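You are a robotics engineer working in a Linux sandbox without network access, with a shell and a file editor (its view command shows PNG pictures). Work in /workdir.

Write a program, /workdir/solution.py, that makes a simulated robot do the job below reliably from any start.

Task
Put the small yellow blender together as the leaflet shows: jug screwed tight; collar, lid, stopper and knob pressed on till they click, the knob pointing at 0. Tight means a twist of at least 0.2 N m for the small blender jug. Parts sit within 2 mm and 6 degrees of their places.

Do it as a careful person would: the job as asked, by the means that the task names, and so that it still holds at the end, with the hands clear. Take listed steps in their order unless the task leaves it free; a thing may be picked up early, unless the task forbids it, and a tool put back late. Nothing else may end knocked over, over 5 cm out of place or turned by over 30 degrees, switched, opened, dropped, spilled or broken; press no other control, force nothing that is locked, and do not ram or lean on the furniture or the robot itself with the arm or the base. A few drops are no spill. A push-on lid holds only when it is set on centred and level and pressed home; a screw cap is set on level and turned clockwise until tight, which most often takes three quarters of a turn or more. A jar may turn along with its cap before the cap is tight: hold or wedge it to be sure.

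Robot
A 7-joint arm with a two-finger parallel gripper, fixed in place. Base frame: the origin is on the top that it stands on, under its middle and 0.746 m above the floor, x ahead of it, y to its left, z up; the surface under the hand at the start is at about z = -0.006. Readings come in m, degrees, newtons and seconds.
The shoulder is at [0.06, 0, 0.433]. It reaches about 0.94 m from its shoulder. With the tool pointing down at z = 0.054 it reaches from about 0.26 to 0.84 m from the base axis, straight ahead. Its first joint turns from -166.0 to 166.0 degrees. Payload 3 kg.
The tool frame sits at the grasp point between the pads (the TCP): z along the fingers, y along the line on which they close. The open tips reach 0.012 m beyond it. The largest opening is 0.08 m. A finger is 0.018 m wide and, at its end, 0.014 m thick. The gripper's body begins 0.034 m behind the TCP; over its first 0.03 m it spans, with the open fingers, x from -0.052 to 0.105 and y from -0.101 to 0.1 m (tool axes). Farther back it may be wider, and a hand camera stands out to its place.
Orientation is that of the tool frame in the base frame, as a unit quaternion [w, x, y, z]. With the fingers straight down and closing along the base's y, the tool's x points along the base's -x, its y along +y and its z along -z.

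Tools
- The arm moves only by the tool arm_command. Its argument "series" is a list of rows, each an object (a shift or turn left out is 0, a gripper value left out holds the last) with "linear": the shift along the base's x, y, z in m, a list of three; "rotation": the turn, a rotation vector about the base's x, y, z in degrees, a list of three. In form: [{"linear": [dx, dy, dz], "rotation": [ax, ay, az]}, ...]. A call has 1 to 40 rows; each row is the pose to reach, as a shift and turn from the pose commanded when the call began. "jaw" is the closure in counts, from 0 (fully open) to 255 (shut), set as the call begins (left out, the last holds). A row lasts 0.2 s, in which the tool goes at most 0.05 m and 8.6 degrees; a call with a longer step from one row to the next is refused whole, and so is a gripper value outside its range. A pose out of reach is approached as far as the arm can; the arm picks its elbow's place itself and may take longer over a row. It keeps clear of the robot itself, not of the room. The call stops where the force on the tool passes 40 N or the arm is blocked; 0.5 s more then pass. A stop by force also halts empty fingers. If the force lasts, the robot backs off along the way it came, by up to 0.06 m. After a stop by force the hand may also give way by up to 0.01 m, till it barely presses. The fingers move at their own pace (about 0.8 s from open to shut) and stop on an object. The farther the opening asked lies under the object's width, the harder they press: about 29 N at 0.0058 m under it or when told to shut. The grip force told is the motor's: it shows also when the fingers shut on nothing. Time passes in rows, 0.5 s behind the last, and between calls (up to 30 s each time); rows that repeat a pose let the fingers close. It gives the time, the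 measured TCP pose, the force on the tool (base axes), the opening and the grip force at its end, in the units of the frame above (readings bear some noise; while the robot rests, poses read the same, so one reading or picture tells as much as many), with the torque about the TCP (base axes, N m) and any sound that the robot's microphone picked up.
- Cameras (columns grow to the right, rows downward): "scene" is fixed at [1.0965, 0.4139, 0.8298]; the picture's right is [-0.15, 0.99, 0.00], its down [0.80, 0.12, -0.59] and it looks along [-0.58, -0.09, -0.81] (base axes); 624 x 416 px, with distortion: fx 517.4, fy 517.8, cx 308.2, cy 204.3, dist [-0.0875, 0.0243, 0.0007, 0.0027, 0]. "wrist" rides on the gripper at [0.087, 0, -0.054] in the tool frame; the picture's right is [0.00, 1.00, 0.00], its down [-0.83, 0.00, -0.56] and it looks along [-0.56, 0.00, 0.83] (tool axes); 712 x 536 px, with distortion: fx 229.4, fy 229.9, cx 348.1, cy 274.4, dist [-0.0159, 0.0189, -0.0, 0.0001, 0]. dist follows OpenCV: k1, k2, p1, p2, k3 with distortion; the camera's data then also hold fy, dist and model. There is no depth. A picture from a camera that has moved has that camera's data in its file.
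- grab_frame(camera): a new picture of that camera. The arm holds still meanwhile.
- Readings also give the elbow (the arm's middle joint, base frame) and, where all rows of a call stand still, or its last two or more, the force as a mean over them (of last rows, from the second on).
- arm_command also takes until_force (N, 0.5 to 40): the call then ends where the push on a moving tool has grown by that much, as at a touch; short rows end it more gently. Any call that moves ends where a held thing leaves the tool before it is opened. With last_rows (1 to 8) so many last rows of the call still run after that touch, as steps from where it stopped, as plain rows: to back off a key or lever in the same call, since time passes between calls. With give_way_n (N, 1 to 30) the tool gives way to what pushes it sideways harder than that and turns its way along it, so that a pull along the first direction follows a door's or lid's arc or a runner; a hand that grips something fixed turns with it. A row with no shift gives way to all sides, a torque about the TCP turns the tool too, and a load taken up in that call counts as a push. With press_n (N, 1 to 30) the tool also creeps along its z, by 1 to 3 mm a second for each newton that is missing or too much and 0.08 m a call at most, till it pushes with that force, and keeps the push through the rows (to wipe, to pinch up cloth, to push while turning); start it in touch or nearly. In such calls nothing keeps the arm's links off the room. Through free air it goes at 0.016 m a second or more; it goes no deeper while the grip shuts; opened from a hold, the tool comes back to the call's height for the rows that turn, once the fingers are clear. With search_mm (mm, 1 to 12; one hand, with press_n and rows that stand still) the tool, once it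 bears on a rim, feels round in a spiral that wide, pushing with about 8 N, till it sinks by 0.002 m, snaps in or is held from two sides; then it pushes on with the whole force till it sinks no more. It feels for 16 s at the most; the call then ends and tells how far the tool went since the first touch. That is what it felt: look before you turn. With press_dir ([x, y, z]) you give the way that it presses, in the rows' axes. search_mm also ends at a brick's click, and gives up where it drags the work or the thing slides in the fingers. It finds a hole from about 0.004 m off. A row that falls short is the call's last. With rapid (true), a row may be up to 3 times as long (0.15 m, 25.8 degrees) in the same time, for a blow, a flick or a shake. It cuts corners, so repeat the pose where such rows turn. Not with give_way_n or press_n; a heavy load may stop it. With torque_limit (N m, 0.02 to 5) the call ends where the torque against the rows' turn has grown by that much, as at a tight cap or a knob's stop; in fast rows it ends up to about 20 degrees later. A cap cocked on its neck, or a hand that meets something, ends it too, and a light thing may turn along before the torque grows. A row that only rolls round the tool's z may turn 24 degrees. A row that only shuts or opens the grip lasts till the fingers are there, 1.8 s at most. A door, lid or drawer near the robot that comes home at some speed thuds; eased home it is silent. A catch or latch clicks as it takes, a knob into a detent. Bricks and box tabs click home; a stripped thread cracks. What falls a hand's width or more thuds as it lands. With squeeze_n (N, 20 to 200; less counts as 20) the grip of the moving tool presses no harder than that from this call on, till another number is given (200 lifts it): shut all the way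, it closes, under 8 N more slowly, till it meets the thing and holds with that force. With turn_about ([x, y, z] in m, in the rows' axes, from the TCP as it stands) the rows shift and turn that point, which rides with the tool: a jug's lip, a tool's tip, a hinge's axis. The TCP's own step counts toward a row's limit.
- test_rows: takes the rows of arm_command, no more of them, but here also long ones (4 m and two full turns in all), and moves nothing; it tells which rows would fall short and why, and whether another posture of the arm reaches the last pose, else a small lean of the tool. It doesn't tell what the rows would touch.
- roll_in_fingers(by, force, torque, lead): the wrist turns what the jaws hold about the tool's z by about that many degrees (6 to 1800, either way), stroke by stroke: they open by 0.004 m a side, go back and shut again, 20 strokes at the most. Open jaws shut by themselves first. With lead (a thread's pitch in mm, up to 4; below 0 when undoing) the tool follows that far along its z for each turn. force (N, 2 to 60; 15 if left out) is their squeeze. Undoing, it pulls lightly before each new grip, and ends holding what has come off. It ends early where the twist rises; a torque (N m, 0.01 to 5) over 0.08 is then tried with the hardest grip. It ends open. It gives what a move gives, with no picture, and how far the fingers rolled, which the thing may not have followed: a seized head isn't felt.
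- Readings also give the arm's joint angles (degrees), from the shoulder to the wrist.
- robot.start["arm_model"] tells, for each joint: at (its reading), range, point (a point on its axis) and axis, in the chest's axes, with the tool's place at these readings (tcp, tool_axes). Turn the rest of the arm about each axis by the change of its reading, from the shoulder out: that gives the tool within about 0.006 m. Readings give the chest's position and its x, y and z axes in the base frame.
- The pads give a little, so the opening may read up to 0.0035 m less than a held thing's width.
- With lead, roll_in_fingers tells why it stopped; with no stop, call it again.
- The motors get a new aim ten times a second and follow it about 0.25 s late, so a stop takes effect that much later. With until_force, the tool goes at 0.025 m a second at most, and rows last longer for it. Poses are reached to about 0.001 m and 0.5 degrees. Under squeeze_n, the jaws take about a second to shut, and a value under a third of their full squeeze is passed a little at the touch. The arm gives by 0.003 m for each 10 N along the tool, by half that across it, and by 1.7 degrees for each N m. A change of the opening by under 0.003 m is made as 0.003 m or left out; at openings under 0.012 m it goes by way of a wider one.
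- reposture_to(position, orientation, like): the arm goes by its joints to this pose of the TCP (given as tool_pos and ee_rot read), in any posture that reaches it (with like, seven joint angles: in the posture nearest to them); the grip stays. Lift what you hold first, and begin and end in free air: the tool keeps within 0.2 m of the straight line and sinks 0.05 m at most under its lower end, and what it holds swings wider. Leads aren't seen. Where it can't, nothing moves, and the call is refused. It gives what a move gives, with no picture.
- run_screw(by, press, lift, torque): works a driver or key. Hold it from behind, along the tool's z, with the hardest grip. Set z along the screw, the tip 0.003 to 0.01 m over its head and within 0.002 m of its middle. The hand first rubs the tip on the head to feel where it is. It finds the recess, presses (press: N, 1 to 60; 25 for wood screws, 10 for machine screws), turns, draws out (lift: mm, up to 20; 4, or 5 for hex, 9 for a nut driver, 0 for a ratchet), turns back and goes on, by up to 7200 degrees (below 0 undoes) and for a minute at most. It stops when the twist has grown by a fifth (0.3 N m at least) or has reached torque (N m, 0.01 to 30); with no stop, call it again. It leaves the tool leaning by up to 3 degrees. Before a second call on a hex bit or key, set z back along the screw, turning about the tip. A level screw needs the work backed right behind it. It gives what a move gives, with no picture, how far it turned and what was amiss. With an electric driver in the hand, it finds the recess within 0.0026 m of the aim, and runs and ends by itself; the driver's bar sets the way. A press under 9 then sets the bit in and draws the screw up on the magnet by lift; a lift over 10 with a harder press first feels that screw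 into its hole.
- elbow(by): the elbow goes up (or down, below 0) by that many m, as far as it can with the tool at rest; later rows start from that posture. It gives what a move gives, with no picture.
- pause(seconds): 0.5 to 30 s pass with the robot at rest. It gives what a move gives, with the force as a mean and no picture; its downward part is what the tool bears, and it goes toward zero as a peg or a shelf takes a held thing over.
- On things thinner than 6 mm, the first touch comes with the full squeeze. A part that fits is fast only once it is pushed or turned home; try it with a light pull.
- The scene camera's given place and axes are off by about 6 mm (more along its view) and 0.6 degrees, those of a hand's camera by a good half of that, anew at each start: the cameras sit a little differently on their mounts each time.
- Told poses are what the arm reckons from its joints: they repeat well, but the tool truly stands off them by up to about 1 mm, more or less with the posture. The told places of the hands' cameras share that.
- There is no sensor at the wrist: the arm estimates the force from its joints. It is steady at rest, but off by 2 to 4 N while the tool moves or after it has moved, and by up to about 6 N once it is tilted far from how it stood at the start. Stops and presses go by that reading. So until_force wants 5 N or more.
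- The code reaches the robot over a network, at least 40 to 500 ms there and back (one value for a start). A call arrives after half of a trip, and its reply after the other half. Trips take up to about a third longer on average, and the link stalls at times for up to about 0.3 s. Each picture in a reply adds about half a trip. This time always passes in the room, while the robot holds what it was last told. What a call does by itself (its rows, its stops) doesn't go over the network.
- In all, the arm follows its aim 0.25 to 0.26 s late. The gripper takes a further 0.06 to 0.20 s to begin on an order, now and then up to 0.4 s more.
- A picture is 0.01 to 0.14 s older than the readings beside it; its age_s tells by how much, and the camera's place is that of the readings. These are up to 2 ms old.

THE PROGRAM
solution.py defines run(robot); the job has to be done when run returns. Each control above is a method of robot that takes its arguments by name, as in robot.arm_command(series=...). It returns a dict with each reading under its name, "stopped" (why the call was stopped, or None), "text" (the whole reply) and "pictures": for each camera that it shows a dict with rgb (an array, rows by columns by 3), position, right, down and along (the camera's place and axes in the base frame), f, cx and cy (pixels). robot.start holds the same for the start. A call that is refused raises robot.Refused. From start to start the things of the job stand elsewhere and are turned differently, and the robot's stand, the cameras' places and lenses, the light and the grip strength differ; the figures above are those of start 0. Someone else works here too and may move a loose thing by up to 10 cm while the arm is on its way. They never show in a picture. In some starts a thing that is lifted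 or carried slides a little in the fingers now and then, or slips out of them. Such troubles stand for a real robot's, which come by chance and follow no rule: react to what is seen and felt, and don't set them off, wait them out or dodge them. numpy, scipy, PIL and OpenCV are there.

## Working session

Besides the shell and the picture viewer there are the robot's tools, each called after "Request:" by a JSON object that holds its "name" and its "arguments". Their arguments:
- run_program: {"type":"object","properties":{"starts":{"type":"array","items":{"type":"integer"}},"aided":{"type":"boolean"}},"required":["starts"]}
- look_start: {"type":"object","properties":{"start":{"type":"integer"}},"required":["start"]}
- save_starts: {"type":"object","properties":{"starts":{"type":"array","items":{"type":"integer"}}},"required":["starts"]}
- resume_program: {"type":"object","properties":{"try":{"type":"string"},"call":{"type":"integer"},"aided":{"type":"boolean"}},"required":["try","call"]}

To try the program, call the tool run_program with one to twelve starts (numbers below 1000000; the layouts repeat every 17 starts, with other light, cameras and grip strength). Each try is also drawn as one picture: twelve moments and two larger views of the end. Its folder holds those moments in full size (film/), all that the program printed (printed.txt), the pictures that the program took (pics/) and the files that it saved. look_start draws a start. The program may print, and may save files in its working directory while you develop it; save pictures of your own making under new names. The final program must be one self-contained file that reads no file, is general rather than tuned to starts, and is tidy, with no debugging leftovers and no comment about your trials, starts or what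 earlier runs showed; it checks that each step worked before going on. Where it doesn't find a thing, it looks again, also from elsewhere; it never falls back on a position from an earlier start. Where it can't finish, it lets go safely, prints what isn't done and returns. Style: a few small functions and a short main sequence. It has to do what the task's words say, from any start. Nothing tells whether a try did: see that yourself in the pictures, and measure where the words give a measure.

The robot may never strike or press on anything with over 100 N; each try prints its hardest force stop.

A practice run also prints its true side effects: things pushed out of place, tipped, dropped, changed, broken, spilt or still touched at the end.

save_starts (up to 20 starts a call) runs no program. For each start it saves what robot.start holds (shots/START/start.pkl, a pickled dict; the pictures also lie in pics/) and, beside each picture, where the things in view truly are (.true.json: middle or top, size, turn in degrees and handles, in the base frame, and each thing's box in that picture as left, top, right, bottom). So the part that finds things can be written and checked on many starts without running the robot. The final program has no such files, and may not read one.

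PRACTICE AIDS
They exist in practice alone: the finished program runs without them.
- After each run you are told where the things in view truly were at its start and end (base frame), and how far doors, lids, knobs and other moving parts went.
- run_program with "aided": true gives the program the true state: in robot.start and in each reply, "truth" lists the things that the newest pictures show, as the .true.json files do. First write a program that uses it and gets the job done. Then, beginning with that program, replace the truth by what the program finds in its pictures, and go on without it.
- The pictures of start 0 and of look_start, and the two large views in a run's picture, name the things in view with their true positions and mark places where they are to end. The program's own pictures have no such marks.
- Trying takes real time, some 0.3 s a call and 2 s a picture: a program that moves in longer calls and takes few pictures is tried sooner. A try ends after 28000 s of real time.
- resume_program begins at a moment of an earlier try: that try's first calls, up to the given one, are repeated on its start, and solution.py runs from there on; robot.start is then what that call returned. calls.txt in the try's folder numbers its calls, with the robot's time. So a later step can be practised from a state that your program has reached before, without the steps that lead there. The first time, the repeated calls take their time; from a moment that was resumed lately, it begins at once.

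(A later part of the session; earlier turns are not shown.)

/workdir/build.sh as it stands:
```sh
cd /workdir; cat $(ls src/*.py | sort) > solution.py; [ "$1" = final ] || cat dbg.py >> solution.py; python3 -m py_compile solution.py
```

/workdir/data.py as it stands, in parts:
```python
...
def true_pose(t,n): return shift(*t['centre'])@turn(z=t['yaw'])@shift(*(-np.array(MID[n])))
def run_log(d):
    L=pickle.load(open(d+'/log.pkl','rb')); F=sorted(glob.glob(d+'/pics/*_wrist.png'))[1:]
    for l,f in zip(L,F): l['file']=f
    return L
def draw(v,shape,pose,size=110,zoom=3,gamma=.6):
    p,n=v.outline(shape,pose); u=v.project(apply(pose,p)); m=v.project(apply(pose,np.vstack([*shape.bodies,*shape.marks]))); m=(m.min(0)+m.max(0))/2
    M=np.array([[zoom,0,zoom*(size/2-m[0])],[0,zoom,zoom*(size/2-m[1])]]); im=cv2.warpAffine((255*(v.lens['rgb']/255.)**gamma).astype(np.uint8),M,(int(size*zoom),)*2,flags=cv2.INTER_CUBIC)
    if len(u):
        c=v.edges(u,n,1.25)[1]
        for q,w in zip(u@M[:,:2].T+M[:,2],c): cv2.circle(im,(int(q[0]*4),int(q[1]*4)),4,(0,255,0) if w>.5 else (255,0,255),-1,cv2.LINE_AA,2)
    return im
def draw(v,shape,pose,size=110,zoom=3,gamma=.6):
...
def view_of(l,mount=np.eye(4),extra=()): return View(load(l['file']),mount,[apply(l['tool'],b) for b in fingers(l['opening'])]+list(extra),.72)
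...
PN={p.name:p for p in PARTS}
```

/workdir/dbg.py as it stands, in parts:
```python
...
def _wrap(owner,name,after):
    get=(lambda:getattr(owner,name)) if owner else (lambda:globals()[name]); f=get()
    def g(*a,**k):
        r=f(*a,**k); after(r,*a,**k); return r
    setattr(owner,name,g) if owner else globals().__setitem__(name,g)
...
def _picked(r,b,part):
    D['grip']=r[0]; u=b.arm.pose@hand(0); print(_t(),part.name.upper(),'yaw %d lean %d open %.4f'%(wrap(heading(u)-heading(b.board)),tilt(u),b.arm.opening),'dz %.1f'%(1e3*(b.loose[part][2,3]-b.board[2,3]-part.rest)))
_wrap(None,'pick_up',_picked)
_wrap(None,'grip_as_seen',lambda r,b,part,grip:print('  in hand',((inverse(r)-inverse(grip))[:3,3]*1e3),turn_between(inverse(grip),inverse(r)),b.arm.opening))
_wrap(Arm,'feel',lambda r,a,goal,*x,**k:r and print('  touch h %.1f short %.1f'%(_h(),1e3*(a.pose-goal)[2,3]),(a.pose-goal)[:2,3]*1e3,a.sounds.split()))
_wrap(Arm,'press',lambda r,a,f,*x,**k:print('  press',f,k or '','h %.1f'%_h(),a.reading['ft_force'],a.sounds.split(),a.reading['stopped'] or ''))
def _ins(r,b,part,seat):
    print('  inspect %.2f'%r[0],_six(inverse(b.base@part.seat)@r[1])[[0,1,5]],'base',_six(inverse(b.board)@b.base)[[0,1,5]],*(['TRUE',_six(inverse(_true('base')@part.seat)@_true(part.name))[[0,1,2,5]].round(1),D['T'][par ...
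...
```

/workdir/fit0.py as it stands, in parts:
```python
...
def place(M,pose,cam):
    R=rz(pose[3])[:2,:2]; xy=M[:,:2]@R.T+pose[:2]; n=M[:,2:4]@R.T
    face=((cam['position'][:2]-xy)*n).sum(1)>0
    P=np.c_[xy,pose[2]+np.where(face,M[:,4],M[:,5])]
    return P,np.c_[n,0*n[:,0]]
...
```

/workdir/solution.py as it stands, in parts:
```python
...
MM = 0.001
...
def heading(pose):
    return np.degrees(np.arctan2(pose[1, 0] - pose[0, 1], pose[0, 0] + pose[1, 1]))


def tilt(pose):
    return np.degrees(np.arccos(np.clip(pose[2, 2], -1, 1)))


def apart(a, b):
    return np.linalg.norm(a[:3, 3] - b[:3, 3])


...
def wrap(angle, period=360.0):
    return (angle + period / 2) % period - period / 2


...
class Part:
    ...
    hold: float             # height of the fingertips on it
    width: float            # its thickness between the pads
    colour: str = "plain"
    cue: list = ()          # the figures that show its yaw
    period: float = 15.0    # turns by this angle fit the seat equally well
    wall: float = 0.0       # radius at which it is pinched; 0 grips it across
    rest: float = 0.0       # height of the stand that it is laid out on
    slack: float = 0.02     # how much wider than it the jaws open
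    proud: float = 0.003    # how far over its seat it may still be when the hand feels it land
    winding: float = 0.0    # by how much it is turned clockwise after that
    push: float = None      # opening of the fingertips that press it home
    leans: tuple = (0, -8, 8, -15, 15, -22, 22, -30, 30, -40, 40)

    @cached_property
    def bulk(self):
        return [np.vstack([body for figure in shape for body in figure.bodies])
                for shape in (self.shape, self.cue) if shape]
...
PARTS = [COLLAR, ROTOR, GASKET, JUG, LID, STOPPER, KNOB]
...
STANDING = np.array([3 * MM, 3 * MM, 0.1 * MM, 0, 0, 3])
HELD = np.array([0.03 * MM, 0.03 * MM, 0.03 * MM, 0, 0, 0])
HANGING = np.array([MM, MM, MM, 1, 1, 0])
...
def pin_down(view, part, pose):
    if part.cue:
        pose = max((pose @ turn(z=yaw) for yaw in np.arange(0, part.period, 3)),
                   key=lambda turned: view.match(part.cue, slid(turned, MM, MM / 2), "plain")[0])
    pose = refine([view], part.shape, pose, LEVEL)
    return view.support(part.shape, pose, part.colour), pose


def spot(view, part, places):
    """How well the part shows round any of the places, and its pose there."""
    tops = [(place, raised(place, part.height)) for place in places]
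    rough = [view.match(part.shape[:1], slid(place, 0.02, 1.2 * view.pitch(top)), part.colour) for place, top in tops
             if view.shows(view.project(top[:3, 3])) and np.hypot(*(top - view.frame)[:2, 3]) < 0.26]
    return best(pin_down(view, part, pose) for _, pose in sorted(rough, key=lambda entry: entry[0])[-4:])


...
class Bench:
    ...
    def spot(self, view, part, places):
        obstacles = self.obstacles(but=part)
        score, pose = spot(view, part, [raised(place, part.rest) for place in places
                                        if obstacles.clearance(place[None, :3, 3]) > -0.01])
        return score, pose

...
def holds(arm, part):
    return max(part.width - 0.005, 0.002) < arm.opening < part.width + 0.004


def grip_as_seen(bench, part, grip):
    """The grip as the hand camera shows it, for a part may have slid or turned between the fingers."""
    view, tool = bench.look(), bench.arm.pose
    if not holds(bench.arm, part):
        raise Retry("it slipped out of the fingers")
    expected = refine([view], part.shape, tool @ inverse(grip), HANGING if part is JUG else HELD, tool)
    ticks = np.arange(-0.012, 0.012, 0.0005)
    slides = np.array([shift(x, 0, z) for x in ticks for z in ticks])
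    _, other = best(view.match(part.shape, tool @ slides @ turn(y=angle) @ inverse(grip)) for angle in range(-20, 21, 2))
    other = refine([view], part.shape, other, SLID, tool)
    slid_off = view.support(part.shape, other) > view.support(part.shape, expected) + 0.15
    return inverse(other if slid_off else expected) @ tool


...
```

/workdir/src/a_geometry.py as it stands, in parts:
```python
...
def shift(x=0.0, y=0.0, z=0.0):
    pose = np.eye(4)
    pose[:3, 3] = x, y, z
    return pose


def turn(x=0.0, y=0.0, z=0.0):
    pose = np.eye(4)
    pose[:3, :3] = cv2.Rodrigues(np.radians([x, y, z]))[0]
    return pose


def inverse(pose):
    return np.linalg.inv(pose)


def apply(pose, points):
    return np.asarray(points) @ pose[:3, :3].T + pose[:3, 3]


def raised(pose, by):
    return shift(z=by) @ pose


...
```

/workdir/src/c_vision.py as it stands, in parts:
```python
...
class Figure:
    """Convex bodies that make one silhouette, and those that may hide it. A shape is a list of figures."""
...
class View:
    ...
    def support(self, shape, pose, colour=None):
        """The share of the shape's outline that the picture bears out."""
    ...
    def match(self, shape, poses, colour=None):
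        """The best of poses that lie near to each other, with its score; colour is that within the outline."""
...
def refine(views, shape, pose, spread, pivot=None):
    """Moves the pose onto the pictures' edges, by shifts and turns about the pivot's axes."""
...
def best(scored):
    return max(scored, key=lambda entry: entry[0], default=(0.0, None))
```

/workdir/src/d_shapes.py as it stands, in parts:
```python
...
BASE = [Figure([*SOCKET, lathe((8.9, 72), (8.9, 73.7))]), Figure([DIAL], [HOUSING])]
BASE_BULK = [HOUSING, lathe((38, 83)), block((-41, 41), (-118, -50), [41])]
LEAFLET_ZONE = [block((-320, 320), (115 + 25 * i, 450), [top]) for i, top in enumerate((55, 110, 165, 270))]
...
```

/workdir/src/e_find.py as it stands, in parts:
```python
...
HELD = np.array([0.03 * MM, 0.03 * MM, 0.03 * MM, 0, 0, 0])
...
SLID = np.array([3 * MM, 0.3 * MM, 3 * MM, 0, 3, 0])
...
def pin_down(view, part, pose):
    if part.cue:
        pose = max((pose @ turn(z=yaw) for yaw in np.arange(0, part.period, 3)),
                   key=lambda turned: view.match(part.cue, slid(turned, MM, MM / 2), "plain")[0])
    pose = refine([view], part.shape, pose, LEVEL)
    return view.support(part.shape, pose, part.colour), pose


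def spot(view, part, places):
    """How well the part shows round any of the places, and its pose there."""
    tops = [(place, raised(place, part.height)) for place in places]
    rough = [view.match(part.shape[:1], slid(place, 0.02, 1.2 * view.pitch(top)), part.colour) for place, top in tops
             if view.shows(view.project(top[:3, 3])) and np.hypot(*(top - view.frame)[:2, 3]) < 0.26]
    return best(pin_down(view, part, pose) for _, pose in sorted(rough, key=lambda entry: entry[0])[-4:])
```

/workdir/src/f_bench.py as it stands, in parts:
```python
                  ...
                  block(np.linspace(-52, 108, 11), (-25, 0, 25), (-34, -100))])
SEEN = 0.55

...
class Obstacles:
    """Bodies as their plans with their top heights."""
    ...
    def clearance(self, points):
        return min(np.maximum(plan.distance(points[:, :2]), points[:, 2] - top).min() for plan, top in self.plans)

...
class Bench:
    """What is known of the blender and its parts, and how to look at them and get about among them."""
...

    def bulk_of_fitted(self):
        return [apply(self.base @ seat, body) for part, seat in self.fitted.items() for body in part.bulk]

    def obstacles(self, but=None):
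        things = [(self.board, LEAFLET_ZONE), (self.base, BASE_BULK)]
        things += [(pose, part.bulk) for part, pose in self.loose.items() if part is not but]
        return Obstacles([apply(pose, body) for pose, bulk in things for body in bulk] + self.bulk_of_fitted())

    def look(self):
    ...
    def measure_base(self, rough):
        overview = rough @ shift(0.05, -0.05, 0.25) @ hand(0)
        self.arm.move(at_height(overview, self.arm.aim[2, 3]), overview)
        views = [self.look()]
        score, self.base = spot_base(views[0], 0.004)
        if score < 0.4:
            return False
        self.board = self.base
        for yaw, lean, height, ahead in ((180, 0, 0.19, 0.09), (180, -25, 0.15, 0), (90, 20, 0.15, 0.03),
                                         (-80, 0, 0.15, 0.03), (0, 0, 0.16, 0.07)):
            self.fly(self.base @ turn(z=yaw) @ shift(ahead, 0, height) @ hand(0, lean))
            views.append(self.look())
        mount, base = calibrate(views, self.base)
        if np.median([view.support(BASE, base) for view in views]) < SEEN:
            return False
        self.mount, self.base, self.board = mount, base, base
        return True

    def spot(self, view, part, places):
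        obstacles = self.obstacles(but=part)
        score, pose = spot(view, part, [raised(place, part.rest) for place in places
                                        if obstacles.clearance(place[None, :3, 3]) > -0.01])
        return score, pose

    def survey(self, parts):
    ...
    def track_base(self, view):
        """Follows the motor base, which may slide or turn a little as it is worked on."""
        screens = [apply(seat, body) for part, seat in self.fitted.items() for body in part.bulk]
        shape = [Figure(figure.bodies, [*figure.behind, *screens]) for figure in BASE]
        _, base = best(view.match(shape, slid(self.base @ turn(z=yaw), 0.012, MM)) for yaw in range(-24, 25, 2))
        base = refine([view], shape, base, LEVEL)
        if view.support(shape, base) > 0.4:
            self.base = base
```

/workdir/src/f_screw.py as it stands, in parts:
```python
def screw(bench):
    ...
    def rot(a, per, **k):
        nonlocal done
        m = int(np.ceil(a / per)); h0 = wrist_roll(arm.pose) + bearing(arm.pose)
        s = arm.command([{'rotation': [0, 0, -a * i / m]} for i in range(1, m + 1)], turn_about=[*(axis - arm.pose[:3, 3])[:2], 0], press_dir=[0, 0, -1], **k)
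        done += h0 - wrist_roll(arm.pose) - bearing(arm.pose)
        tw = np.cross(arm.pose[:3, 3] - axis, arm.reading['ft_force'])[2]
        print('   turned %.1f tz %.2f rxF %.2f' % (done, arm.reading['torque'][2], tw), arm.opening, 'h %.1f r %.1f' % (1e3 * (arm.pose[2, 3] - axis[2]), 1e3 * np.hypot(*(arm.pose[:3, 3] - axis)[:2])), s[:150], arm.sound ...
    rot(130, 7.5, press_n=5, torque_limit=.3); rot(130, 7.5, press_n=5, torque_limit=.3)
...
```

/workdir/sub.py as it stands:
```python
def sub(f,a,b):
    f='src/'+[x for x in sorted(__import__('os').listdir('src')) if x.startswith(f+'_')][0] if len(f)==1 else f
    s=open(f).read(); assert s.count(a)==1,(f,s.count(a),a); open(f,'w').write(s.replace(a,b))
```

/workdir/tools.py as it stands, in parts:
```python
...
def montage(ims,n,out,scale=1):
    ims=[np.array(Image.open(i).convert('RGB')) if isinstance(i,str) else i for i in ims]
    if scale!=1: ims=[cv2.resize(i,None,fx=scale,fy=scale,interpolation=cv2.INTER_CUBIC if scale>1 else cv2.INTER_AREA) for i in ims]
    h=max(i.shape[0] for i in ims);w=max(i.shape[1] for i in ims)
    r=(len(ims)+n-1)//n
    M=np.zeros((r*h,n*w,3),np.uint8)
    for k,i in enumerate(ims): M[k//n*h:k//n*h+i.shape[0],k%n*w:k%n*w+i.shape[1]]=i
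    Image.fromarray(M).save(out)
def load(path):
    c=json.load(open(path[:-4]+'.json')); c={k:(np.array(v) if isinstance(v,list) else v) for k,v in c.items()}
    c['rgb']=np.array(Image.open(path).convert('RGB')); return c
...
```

```bash
cd /workdir && sed -n 84,132p runs/016_start11/calls.txt | cut -c1-110 | awk '{printf "%s | ", $0} NR%2==0{print ""}'; cat >> data.py <<'EOF'
def lview(l): return view_of(l,l['mount'])
EOF
python3 -c "
from data import *
ims=[]
for s in(1,11):
  L=run_log('runs/016_start%d'%s); print([(i,l['tag'],l['part']) for i,l in enumerate(L)][22:])
  for i in ((24,25,26) if s==1 else (24,26,27)): ims.append(L[i]['file'])
montage(ims,3,'v/a.png',.7)
"
```

```text
84 155.4 s arm_command | 85 156.8 s arm_command | 
86 163.0 s arm_command | 87 163.1 s grab_frame | 
88 165.2 s arm_command | 89 168.4 s arm_command | 
90 172.6 s arm_command | 91 178.0 s arm_command | 
92 180.0 s arm_command | 93 181.2 s arm_command | 
94 186.4 s arm_command | 95 190.2 s arm_command | 
96 193.2 s arm_command | 97 194.6 s arm_command | 
98 198.3 s arm_command | 99 202.1 s arm_command | 
100 209.6 s arm_command | 101 210.8 s arm_command | 
102 212.8 s arm_command | 103 216.0 s arm_command | 
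104 216.1 s grab_frame | 105 221.7 s arm_command | 
106 221.8 s grab_frame | 107 223.8 s arm_command | 
108 227.1 s arm_command | 109 227.1 s grab_frame | 
110 231.6 s arm_command | 111 236.8 s arm_command | 
112 238.5 s arm_command | 113 242.5 s arm_command | 
114 242.6 s grab_frame | 115 244.8 s arm_command | 
116 247.0 s arm_command | 117 247.1 s grab_frame | 
118 248.3 s arm_command | 119 250.8 s arm_command | 
120 252.2 s arm_command | 121 253.4 s arm_command | 
122 254.6 s arm_command | 123 257.3 s arm_command | 
124 257.4 s grab_frame | 125 259.4 s arm_command | 
126 261.6 s arm_command | 127 261.7 s grab_frame | 
128 262.8 s arm_command | 129 265.2 s arm_command | 
130 266.6 s arm_command | 131 268.0 s arm_command | 
132 269.2 s arm_command | [(22, 'grip_as_seen', 'jug'), (23, 'inspect', 'jug'), (24, 'locate', 'lid'), (25, 'survey', 'lid'), (26, 'survey', 'lid'), (27, 'locate', 'lid'), (28, 'survey', 'lid'), (29, 'survey', 'lid'), (30, 'locate', 'lid'), (31, 'survey', 'lid'), (32, 'survey', 'lid'), (33, 'locate', 'lid')]
[(22, 'grip_as_seen', 'jug'), (23, 'inspect', 'jug'), (24, 'locate', 'lid'), (25, 'draw_lid_nearer', 'lid'), (26, 'locate', 'lid'), (27, 'pick_up', 'lid'), (28, 'locate', 'lid'), (29, 'pick_up', 'lid'), (30, 'locate', 'lid'), (31, 'pick_up', 'lid'), (32, 'locate', 'lid'), (33, 'pick_up', 'lid'), (34, 'locate', 'lid'), (35, 'pick_up', 'lid')]
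```

View /workdir/v/a.png

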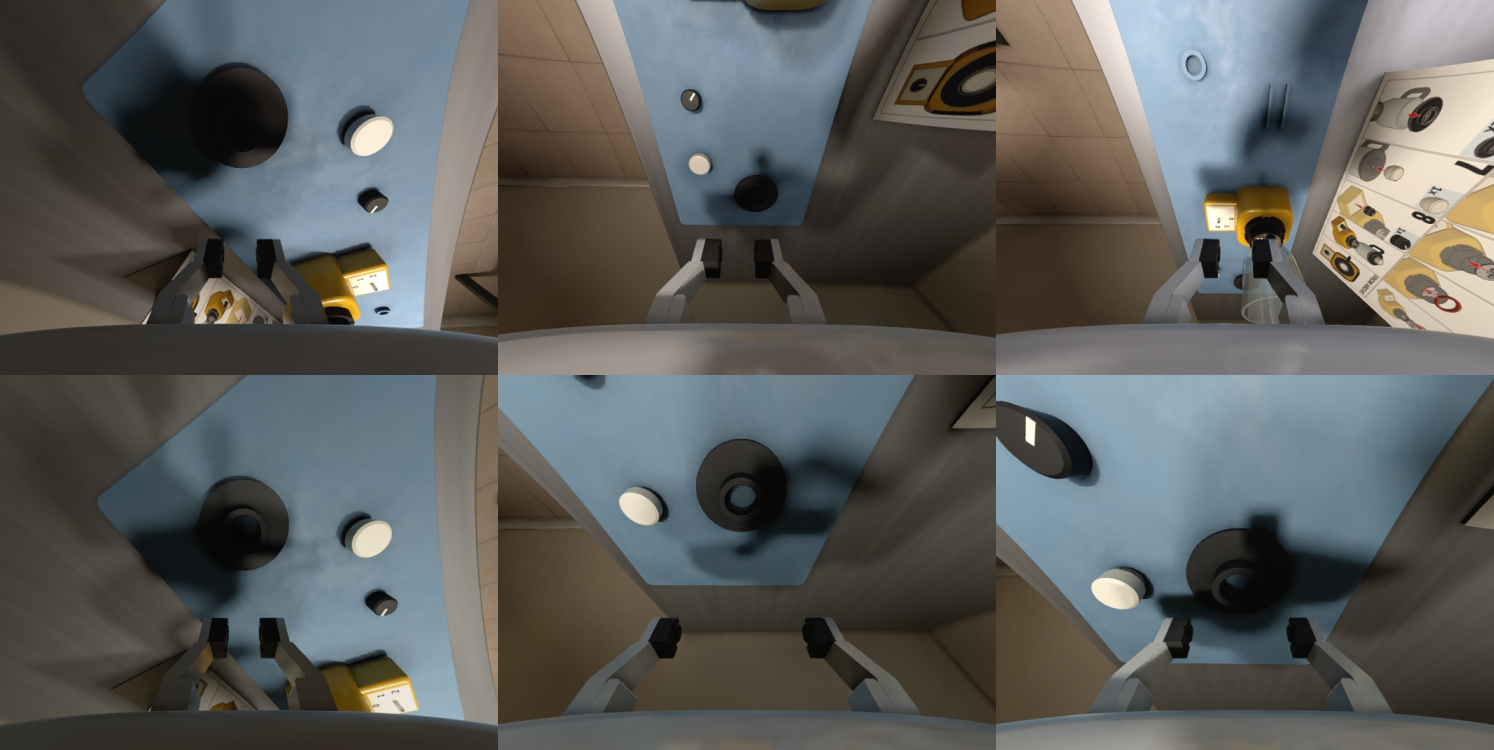

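```bash
cd /workdir && cat >> data.py <<'EOF'
def lbench(l):
    b=Bench.__new__(Bench); b.base=l['base']; b.board=l['board']; b.mount=l['mount']; b.loose={PN[k]:v for k,v in l['loose'].items()}; b.fitted={PN[k]:v for k,v in l['fitted'].items()}; return b
EOF
cat > t10.py <<'EOF'
from data import *
ims=[]
for s in(1,4,11,12):
  for l in run_log('runs/016_start%d'%s):
    if l['tag']=='grip_as_seen' and l['part'] in('rotor','gasket'):
        v=lview(l); part=PN[l['part']]; tool=l['tool']; grip=l['grip']; q0=tool@inverse(grip)
        e=refine([v],part.shape,q0,HELD,tool)
        ticks = np.arange(-0.012, 0.012, 0.0005); slides = np.array([shift(x, 0, z) for x in ticks for z in ticks])
        o=best(v.match(part.shape, tool @ slides @ turn(y=angle) @ inverse(grip)) for angle in range(-20, 21, 2))[1]; o=refine([v],part.shape,o,SLID,tool)
        f=refine([v],part.shape,q0,np.array([.001,.001,.001,0,0,0]),tool)
        print(s,part.name,*[(str(((q-q0)[:3,3]*1e3)@tool[:3,:3]),round(v.support(part.shape,q),2).item()) for q in(e,o,f)])
        ims.append(draw(v,part.shape,q0,None,380))
montage(ims[::2]+ims[1::2],4,'v/a.png')
EOF
python3 t10.py
```

```text
1 rotor ('[ 0.04 -0.06  0.03]', 0.8399999737739563) ('[-1.99 -0.44 -1.63]', 0.9700000286102295) ('[-0.22 -0.63  0.72]', 0.9700000286102295)
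1 gasket ('[ 0.1  -0.1   0.18]', 0.7699999809265137) ('[ 0.58 -0.9  -0.04]', 0.9800000190734863) ('[ 1.45 -1.2  -0.71]', 0.9800000190734863)
4 rotor ('[0.07 0.04 0.04]', 0.7599999904632568) ('[-1.46  0.71 -2.14]', 0.9300000071525574) ('[ 0.97  0.6  -0.59]', 0.9399999976158142)
4 gasket ('[-0.05 -0.02 -0.05]', 0.5099999904632568) ('[-0.29 -1.46 -0.77]', 0.9399999976158142) ('[ 1.5  -2.14 -2.16]', 0.9200000166893005)
11 rotor ('[ 0.07 -0.03  0.05]', 0.9900000095367432) ('[-0.58 -0.17  0.25]', 0.9900000095367432) ('[ 0.16 -0.16  0.35]', 0.9599999785423279)
11 gasket ('[ 0.07 -0.09  0.14]', 0.699999988079071) ('[ 0.79 -1.28 -0.45]', 0.9800000190734863) ('[ 1.77 -1.62 -1.16]', 0.9900000095367432)
12 rotor ('[ 0.05 -0.01  0.03]', 0.9800000190734863) ('[-0.09 -0.21 -1.44]', 0.9399999976158142) ('[ 0.86 -0.12 -0.98]', 0.9399999976158142)
12 gasket ('[-0.01 -0.06  0.01]', 0.800000011920929) ('[ 1.2  -1.17 -1.09]', 0.9100000262260437) ('[ 2.31 -1.73 -2.02]', 0.8899999856948853)
```

View /workdir/v/a.png

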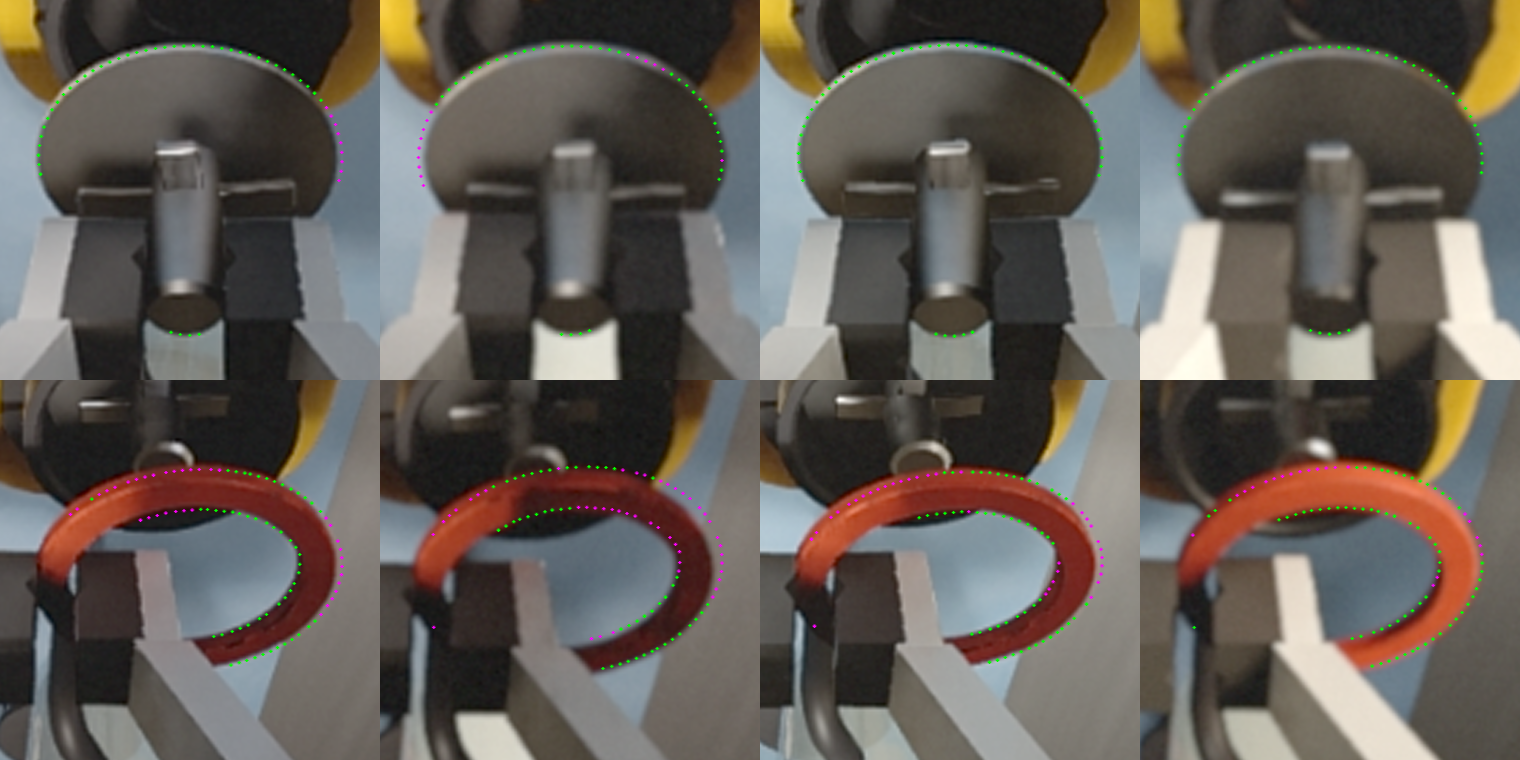

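```bash
cd /workdir && python3 - <<'EOF'
from sub import sub
sub('e','HELD = np.array([0.03 * MM, 0.03 * MM, 0.03 * MM, 0, 0, 0])','HELD = np.array([0.03 * MM, MM, 0.08 * MM, 0, 0, 0])')
sub('e','return view.support(part.shape, pose, part.colour), pose','return view.support(part.shape[:1], pose, part.colour), pose')
sub('g','view.support(part.shape, other) > view.support(part.shape, expected) + 0.15','0.7 * view.support(part.shape, other) > view.support(part.shape, expected)')
sub('g','return max(part.width - 0.005, 0.002) < arm.opening < part.width + 0.004','return arm.reading["grip_force"] > 2 and max(part.width - 0.008, 0.002) < arm.opening < part.width + 0.004')
sub('d','proud: float = 0.003 ','proud: float = 0.004 ')
sub('dbg.py',"def _ins(","""def _cmd(r,a,rows,**k):
    if a.reading.get('heard'): print('    heard',a.reading['heard'],'t',a.reading['time_s'],'rows',len(rows),[x for x in k if x not in('press_dir','turn_about')])
_wrap(Arm,'command',_cmd)
def _ins(""")
sub('dbg.py',"(a.pose-goal)[:2,3]*1e3,a.sounds.split()","(a.pose-goal)[:2,3]*1e3")
sub('dbg.py',"a.reading['ft_force'],a.sounds.split(),a.reading['stopped'] or ''","a.reading['ft_force'],(a.reading['stopped'] or '')[18:60]")
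sub('dbg.py',"open %.4f'%(wrap(heading(u)-heading(b.board)),tilt(u),b.arm.opening)","open %.4f F %.0f'%(wrap(heading(u)-heading(b.board)),tilt(u),b.arm.opening,b.arm.reading['grip_force'])")
sub('src/f_screw.py',"s[:150], arm.sounds.split()","s[18:50]")
EOF
cat > mkresume.py <<'EOF'
import sys,pickle
l=pickle.load(open(sys.argv[1]+'/log.pkl','rb'))[int(sys.argv[2])]
f=lambda a:'np.array(%r)'%a.round(7).tolist()
d=lambda x:'{'+','.join('%s:%s'%(k.upper(),f(v)) for k,v in x.items())+'}'
open('solution.py','a').write(f'''
def _fb(b):
    b.mount={f(l['mount'])}; b.base={f(l['base'])}; b.board={f(l['board'])}; b.loose={d(l['loose'])}; b.fitted={d(l['fitted'])}
    PARTS[:]=[p for p in PARTS if p not in b.fitted]
    def once(parts): del b.survey
    b.survey=once
Bench.find_base=_fb
''')
EOF
cat > t8.py <<'EOF'
from data import *
R={}
for r in sorted(glob.glob('runs/016_*'))[int(sys.argv[1])::2]:
    L=run_log(r); full=L[8]['loose']
    for l in [l for l in L if l['tag'] in('survey','locate')][:10]:
        v=lview(l); b=lbench(dict(l,loose={**{k:x for k,x in full.items() if k not in l['fitted']},**l['loose']}))
        for part in b.loose:
            T=true_pose(l['truth'][part.name],part.name)
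            tiles=[b.board@shift(x,y) for x in np.arange(-.42,.43,.04) for y in np.arange(-.22,.11,.04)]
            if l['tag']=='survey' or l['part']==part.name:
                s,p=b.spot(v,part,tiles)
                if p is not None and apart(p,T)<.005: R.setdefault(part.name,[]).append(s)
                s,p=b.spot(v,part,[t for t in tiles if apart(t,T)>.03+part.radius]); R.setdefault(part.name+' false',[]).append(s)
                if s>.42: print(part.name,round(s,2),(inverse(b.board)@p)[:2,3])
for n,x in sorted(R.items()): print(n,np.array(x))
EOF
time (python3 t8.py 0 > o1.txt &  python3 t8.py 1 > o2.txt; wait); cat o1.txt o2.txt | sort
```

```text
collar 0.54 [ 0.02 -0.09]
collar 0.55 [ 0.03 -0.09]
collar 0.6 [ 0.02 -0.09]
collar 0.63 [ 0.03 -0.09]
collar [0.74 0.8  0.77 0.89]
collar [0.77 0.78 0.91 0.88]
collar false [0.26 0.54 0.39 0.26 0.6  0.31]
collar false [0.26 0.55 0.38 0.2  0.63 0.34]
gasket [1.   0.96 0.99 0.99]
gasket [1.   0.98 0.99 0.99]
gasket false [0.   0.09 0.08 0.   0.   0.  ]
gasket false [0. 0. 0. 0. 0. 0.]
jug 0.5 [-0.05 -0.01]
jug 0.5 [0.1  0.13]
jug 0.51 [-0.05 -0.01]
jug 0.55 [-0.05 -0.01]
jug 0.56 [-0.05 -0.01]
jug [0.88 0.84 0.96 0.96]
jug [0.89 0.87 0.92 0.92]
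jug false [0.34 0.51 0.27 0.5  0.55 0.21]
jug false [0.39 0.5  0.4  0.22 0.56 0.24]
knob 0.43 [-0.25 -0.12]
knob 0.44 [-0.25 -0.12]
knob 0.46 [ 0.25 -0.13]
knob 0.51 [ 0.25 -0.13]
knob 0.53 [ 0.01 -0.07]
knob 0.54 [-0.16 -0.11]
knob 0.59 [ 0.25 -0.13]
knob 0.59 [ 0.25 -0.13]
knob 0.6 [ 0.26 -0.12]
knob 0.63 [ 0.25 -0.13]
knob 0.63 [ 0.26 -0.12]
knob [0.75 0.82 0.81]
knob [0.76 0.72 0.95 0.95]
knob false [0.59 0.43 0.6  0.4  0.51 0.44 0.46 0.53]
knob false [0.63 0.37 0.63 0.54 0.59 0.14]
lid 0.43 [ 0.03 -0.08]
lid 0.44 [ 0.03 -0.08]
lid 0.45 [ 0.03 -0.08]
lid [0.87 0.81 0.93 0.94 0.93 0.8  0.66 0.95 0.66]
lid [0.88 0.68 0.98 0.69 0.74 0.52 0.89 0.52]
lid false [0.27 0.45 0.14 0.17 0.2  0.17 0.28 0.44 0.19 0.19 0.19 0.08]
lid false [0.28 0.37 0.06 0.22 0.43 0.06 0.32 0.25 0.2  0.22 0.27 0.22]
rotor 0.43 [-0.14 -0.11]
rotor 0.46 [-0.14 -0.11]
rotor 0.51 [ 0.02 -0.07]
rotor 0.6 [-0.14 -0.11]
rotor [0.96 0.97 0.95 0.95]
rotor [0.97 0.97 0.99 0.93]
rotor false [0.36 0.6  0.24 0.41 0.43 0.25]
rotor false [0.37 0.51 0.26 0.3  0.46 0.26]
stopper 0.42 [-0.15 -0.13]
stopper 0.44 [ 0.04 -0.07]
stopper 0.51 [-0.2   0.01]
stopper 0.55 [-0.2   0.01]
stopper 0.56 [ 0.04 -0.07]
stopper [0.82 0.85 0.96 0.99]
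stopper [0.87 0.73 0.73]
stopper false [0.3  0.42 0.27 0.56 0.35 0.55 0.3  0.44]
stopper false [0.33 0.33 0.32 0.51 0.26 0.26]
real	0m38.169s
user	1m14.204s
sys	0m1.403s
```

```bash
cd /workdir && python3 - <<'EOF'
from sub import sub
sub('e','''def spot(view, part, places):
    """How well the part shows round any of the places, and its pose there."""''','''def spot(view, part, places, free=lambda pose: True):
    """How well the part shows round any of the places, and its pose there."""''')
sub('e','''    return best(pin_down(view, part, pose) for _, pose in sorted(rough, key=lambda entry: entry[0])[-4:])''','''    likely = [pose for _, pose in sorted(rough, key=lambda entry: -entry[0]) if free(pose)]
    return best(pin_down(view, part, pose) for pose in likely[:3])''')
sub('f_bench'[:0]+'src/f_bench.py','''        obstacles = self.obstacles(but=part)
        score, pose = spot(view, part, [raised(place, part.rest) for place in places
                                        if obstacles.clearance(place[None, :3, 3]) > -0.01])
        return score, pose
''','''        others = Obstacles(self.bulk_on_board(but=part))
        return spot(view, part, [raised(place, part.rest) for place in places],
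                    lambda pose: others.clearance(pose[None, :3, 3]) > 0.008)
''')
sub('src/f_bench.py','''    def bulk_of_fitted(self):
        return [apply(self.base @ seat, body) for part, seat in self.fitted.items() for body in part.bulk]

    def obstacles(self, but=None):
        things = [(self.board, LEAFLET_ZONE), (self.base, BASE_BULK)]
        things += [(pose, part.bulk) for part, pose in self.loose.items() if part is not but]
        return Obstacles([apply(pose, body) for pose, bulk in things for body in bulk] + self.bulk_of_fitted())
''','''    def bulk_on_board(self, but):
        things = [(self.board, LEAFLET_ZONE), (self.base, BASE_BULK)]
        things += [(pose, part.bulk) for part, pose in self.loose.items() if part is not but]
        return [apply(pose, body) for pose, bulk in things for body in bulk]

    def bulk_on_base(self):
        return [apply(seat, body) for part, seat in self.fitted.items() for body in part.bulk]

    def obstacles(self, but=None):
        return Obstacles(self.bulk_on_board(but) + [apply(self.base, body) for body in self.bulk_on_base()])
''')
sub('src/f_bench.py','''        screens = [apply(seat, body) for part, seat in self.fitted.items() for body in part.bulk]
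        shape = [Figure(figure.bodies, [*figure.behind, *screens]) for figure in BASE]''','''        shape = [Figure(figure.bodies, [*figure.behind, *self.bulk_on_base()]) for figure in BASE]''')
sub('src/f_bench.py','SEEN = 0.55','SEEN = 0.43')
sub('src/f_bench.py','for view in views]) < SEEN','for view in views]) < 0.6')
EOF
bash build.sh
```

```text
(no output)
```

Request:
{"name": "run_program", "arguments": {"starts": [0,1,7], "aided": true}}

```text
start 0: the program ran to its end; ended at 298 s after 127 calls; force stops 0; side effects: mini lid is still touched; picture: runs/017_start0/film.png
truly, at the start (base frame, m): yellow motor base middle [0.469, 0.314, 0.046], turned 44.0 degrees; steel rotor middle [0.346, 0.082, 0.023], turned 44.0 degrees; rubber gasket middle [0.298, 0.202, 0.013], turned 44.0 degrees; screw collar middle [0.418, 0.151, 0.019], turned 56.0 degrees; small blender jug middle [0.572, 0.452, 0.062], turned 64.0 degrees; small jug lid middle [0.691, 0.544, 0.017], turned 44.0 degrees; white stopper middle [0.715, 0.42, 0.016], turned 44.0 degrees; speed knob middle [0.643, 0.35, 0.013], turned 94.0 degrees; blue drying board middle [0.483, 0.299, 0.004], turned 44.0 degrees; small blender leaflet middle [0.351, 0.554, 0.127], turned 47.0 degrees
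truly, at the end (base frame, m): yellow motor base middle [0.468, 0.314, 0.046], turned 44.0 degrees; steel rotor middle [0.448, 0.336, 0.096], turned 44.0 degrees; rubber gasket middle [0.449, 0.335, 0.09], turned 44.0 degrees; screw collar middle [0.448, 0.335, 0.091], turned 43.0 degrees; small blender jug middle [0.438, 0.317, 0.15], turned 61.0 degrees; small jug lid middle [0.441, 0.33, 0.224], turned 45.0 degrees; white stopper middle [0.715, 0.42, 0.016], turned 44.0 degrees; speed knob middle [0.643, 0.35, 0.013], turned 94.0 degrees; blue drying board middle [0.483, 0.299, 0.004], turned 44.0 degrees; small blender leaflet middle [0.351, 0.554, 0.127], turned 47.0 degrees
[66 #9] COLLAR yaw 11 lean 0 open 0.0583 F 28 dz 1.0
  in hand [0.04 0.08 0.09] [ 0. -0.  0.] 0.0583
  touch h 99.4 short 6.1 [-0.17 -0.28]
  touch h 115.5 short 5.2 [ 0.55 -0.08]
    heard snap t 86.5 rows 5 ['press_n']
  press 14  h 114.1 [-4.5, -3.9, 13.8] 
  inspect 0.56 [-0.24 -0.12  0.65] base [-0.32 -0.06 -0.03] TRUE [-0.5  0.7 -0.5  1. ] 0
[108 #13] ROTOR yaw -1 lean 0 open 0.0110 F 30 dz 0.6
  in hand [0.04 0.5  0.17] [ 0. -0.  0.] 0.011
  touch h 110.6 short 4.1 [-0.09  0.08]
  inspect 0.82 [0.23 0.   0.02] base [-0.11 -0.15 -0.06] TRUE [-0.5  0.7 -0.5  1. ] 0
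[143 #17] GASKET yaw 0 lean 0 open 0.0064 F 28 dz 0.5
  in hand [ 0.04 -0.38  0.02] [-0.  0. -0.] 0.0064
  touch h 122.2 short 29.8 [-0.17  0.5 ]
  inspect 0.87 [ 0.82 -0.51 -2.66] base [-0.13 -0.04 -0.03] TRUE [ 0.2 -0.  -0.3  1. ] 0
[180 #22] JUG yaw 6 lean 2 open 0.0035 F 29 dz 0.3
  in hand [-2.1  -1.5   5.44] [-0.   -0.76 -0.  ] 0.0035
    heard pop t 193.6 rows 18 ['until_force']
  touch h 203.4 short 10.0 [0.25 0.43]
   turned 129.5 tz 0.06 rxF 0.02 0.0035 h 201.9 r 41.0 
   turned 260.3 tz 0.09 rxF 0.07 0.0035 h 200.4 r 41.9 
    heard snap t 205.1 rows 2 ['jaw']
    heard pop t 220.2 rows 2 ['jaw']
   turned 380.7 tz -0.01 rxF 0.01 0.0055 h 198.9 r 40.9 
   turned 460.6 tz -0.12 rxF 0.07 0.0055 h 197.9 r 40.8 
   turned 526.3 tz 0.06 rxF -0.02 0.0055 h 197.2 r 41.0  the torque grew by the amount a
    heard snap t 240.4 rows 2 ['jaw']
  inspect 0.88 [-0.   -0.   17.05] base [ 0.05  0.14 -0.22] TRUE [-0.8 -0.3  0.  17. ] 0
[286 #28] LID yaw 1 lean 0 open 0.0370 F 3 dz 0.5
  in hand [-13.75   0.18  13.6 ] [ -0.   -11.27  -0.  ] 0.037
The lid: it did not go into its seat
Not done: still holding

start 1: the program ran to its end; ended at 270 s after 134 calls; force stops 0; side effects: mini lid is still touched; picture: runs/017_start1/film.png
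truly, at the start (base frame, m): yellow motor base middle [0.457, 0.33, 0.049], turned 46.0 degrees; steel rotor middle [0.34, 0.095, 0.026], turned 46.0 degrees; rubber gasket middle [0.289, 0.215, 0.016], turned 46.0 degrees; screw collar middle [0.41, 0.167, 0.022], turned 58.0 degrees; small blender jug middle [0.557, 0.471, 0.065], turned 66.0 degrees; small jug lid middle [0.674, 0.566, 0.02], turned 46.0 degrees; white stopper middle [0.7, 0.442, 0.019], turned 46.0 degrees; speed knob middle [0.63, 0.371, 0.016], turned 96.0 degrees; small blender leaflet middle [0.227, 0.507, 0.13], turned 47.0 degrees; blue drying board middle [0.472, 0.316, 0.007], turned 46.0 degrees
truly, at the end (base frame, m): yellow motor base middle [0.457, 0.331, 0.049], turned 46.0 degrees; steel rotor middle [0.436, 0.352, 0.099], turned 43.0 degrees; screw collar middle [0.436, 0.351, 0.094], turned 43.0 degrees; small blender jug middle [0.421, 0.336, 0.152], turned 46.0 degrees; small jug lid middle [0.43, 0.345, 0.226], turned 47.0 degrees; white stopper middle [0.7, 0.442, 0.019], turned 46.0 degrees; speed knob middle [0.63, 0.371, 0.016], turned 96.0 degrees; blue drying board middle [0.472, 0.316, 0.007], turned 46.0 degrees; small blender leaflet middle [0.227, 0.507, 0.13], turned 47.0 degrees
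The collar: it has been moved
[69 #12] COLLAR yaw -3 lean 0 open 0.0577 F 37 dz 0.9
  in hand [ 0.1  -0.35  0.3 ] [0. 0. 0.] 0.0577
  touch h 99.7 short 6.0 [-0.19 -0.08]
  touch h 115.6 short 5.3 [ 0.27 -0.03]
  press 14  h 115.3 [-2.0, -4.7, 13.0] 
    heard snap t 88.0 rows 5 ['press_n']
  press 22  h 114.0 [-3.9, -6.7, 20.7] 
  inspect 0.54 [-0.28  0.03  0.37] base [-0.28 -0.27  0.  ] TRUE [ 0.5  0.7 -0.5  0. ] 0
[107 #16] ROTOR yaw 0 lean 0 open 0.0109 F 37 dz 0.7
  in hand [ 0.05 -0.73  0.31] [-0. -0.  0.] 0.0109
  touch h 111.2 short 4.4 [0.53 0.16]
  inspect 0.77 [1.06 0.23 0.02] base [-0.08  0.03  0.04] TRUE [ 1.9  0.7 -0.5  0. ] 0
[136 #20] GASKET yaw 0 lean 0 open 0.0063 F 37 dz 0.2
  in hand [ 0.05 -0.73  0.16] [ 0.  0. -0.] 0.0063
  touch h 122.4 short 29.8 [ 0.73 -0.13]
  inspect 0.70 [-0.07 -1.04 -0.46] base [-0.03  0.02  0.04] TRUE [ 0.5 -0.7 -0.3  0. ] 0
[164 #24] JUG yaw 5 lean 2 open 0.0035 F 37 dz 0.6
  in hand [-1.19 -1.85 -0.12] [-0.   -0.21  0.  ] 0.0035
  touch h 197.9 short 10.2 [-0.59  0.49]
    heard pop t 180.4 rows 18 ['press_n', 'torque_limit']
   turned 129.7 tz 0.02 rxF 0.05 0.0035 h 196.4 r 41.1 
   turned 259.7 tz 0.20 rxF 0.05 0.0035 h 194.9 r 40.8 
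    heard snap t 187.6 rows 2 ['jaw']
    heard pop t 201.4 rows 2 ['jaw']
   turned 380.0 tz 0.07 rxF 0.07 0.0053 h 194.0 r 40.3 
   turned 459.9 tz 0.19 rxF -0.06 0.0053 h 193.5 r 40.5 
   turned 543.8 tz 0.40 rxF 0.05 0.0056 h 192.3 r 40.5  the torque grew by the amount a
    heard snap t 218.8 rows 2 ['jaw']
  inspect 0.88 [ 0.   -0.   -1.28] base [-0.21  0.24  0.62] TRUE [-1.9  0.4 -1.   0. ] 0
[260 #30] LID yaw 1 lean 0 open 0.0367 F 4 dz 0.7
  in hand [-14.36  -1.05  14.23] [ -0.   -11.17  -0.  ] 0.0367
The lid: it did not go into its seat
Not done: still holding

start 7: the program ran to its end; ended at 220 s after 109 calls; force stops 0; side effects: mini jug is still touched; picture: runs/017_start7/film.png
truly, at the start (base frame, m): yellow motor base middle [0.44, -0.34, 0.045], turned -31.0 degrees; steel rotor middle [0.184, -0.283, 0.022], turned -31.0 degrees; rubber gasket middle [0.288, -0.205, 0.012], turned -31.0 degrees; screw collar middle [0.27, -0.334, 0.018], turned -19.0 degrees; small blender jug middle [0.601, -0.404, 0.061], turned -11.0 degrees; small jug lid middle [0.72, -0.496, 0.016], turned -31.0 degrees; white stopper middle [0.607, -0.55, 0.015], turned -31.0 degrees; speed knob middle [0.521, -0.499, 0.012], turned 19.0 degrees; small blender leaflet middle [0.557, -0.075, 0.126], turned -43.0 degrees; blue drying board middle [0.43, -0.358, 0.003], turned -31.0 degrees
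truly, at the end (base frame, m): yellow motor base middle [0.441, -0.34, 0.045], turned -31.0 degrees; steel rotor middle [0.456, -0.315, 0.097], turned -31.0 degrees; rubber gasket middle [0.456, -0.316, 0.091], turned -33.0 degrees; screw collar middle [0.456, -0.315, 0.092], turned -30.0 degrees; small blender jug middle [0.474, -0.325, 0.156], turned 155.0 degrees; small jug lid middle [0.72, -0.495, 0.016], turned -31.0 degrees; white stopper middle [0.607, -0.55, 0.015], turned -31.0 degrees; speed knob middle [0.521, -0.499, 0.012], turned 19.0 degrees; blue drying board middle [0.43, -0.358, 0.003], turned -31.0 degrees; small blender leaflet middle [0.557, -0.075, 0.126], turned -43.0 degrees
[60 #9] COLLAR yaw 11 lean 0 open 0.0578 F 42 dz 0.6
The collar: stopped in row 4: the held thing left the tool; the commanded pose is now the measured one
[79 #12] COLLAR yaw 10 lean 0 open 0.0583 F 44 dz 0.6
  in hand [ 0.1  -0.03  0.54] [ 0. -0. -0.] 0.0578
  touch h 109.4 short 15.4 [ 0.05 -0.25]
  press 8 {'search_mm': 3} h 100.6 [0.6, 0.7, 2.5] it sank and bears again, or is held from t
  touch h 100.2 short 6.2 [ 0.1 -0.1]
  touch h 115.5 short 5.2 [ 0.58 -0.53]
  press 14  h 115.1 [-4.5, 3.2, 14.0] 
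    heard snap t 106.1 rows 5 ['press_n']
  press 22  h 114.2 [-6.9, 4.0, 23.2] 
  inspect 0.55 [ 0.62 -2.14 68.13] base [ 0.41 -0.74  0.06] TRUE [-0.   0.2  0.5  2. ] 0
[125 #16] ROTOR yaw 0 lean 0 open 0.0108 F 44 dz 0.4
  in hand [-0.02 -0.33 -0.1 ] [-0.  0. -0.] 0.0108
  touch h 111.0 short 4.8 [ 0.04 -0.38]
  inspect 0.70 [ 0.45 -0.3   1.29] base [ 0.47 -1.01  0.12] TRUE [ 0.5 -0.7  0.5  1. ] 0
[156 #20] GASKET yaw 0 lean 0 open 0.0060 F 44 dz 0.3
  in hand [ 0.04 -0.39  0.06] [-0.  0. -0.] 0.006
  touch h 122.3 short 29.5 [-0.06 -0.14]
  inspect 0.77 [ 0.43 -0.53 -0.87] base [ 0.43 -0.93  0.14] TRUE [ 0.5 -0.7 -0.3 -1. ] 0
[189 #25] JUG yaw 6 lean 2 open 0.0036 F 44 dz 0.7
  in hand [-0.68  3.47 -0.46] [-1.69 -0.19  0.  ] 0.0036
    heard pop t 201.8 rows 17 ['until_force']
  touch h 198.9 short 12.5 [ 0.19 -0.19]
  press 8 {'search_mm': 3} h 198.3 [-3.5, -1.5, 5.5] 
  touch h 198.5 short 12.1 [-0.1  0.1]
The jug: it did not go into its seat
Not done: still holding
```

```bash
cd /workdir && cat > t10.py <<'EOF'
from data import *
ims=[]
for s,n in((7,'collar'),(0,'collar'),(0,'lid'),(7,'jug'),(0,'jug'),(1,'lid')):
  for l in run_log('runs/017_start%d'%s):
    if l['tag']=='grip_as_seen' and l['part']==n:
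        v=lview(l); part=PN[l['part']]; tool=l['tool']; grip=l['grip']; q0=tool@inverse(grip)
        ims.append(draw(v,part.shape,q0,None,500,.5))
montage(ims,3,'v/a.png')
EOF
python3 t10.py
```

```text
(no output)
```

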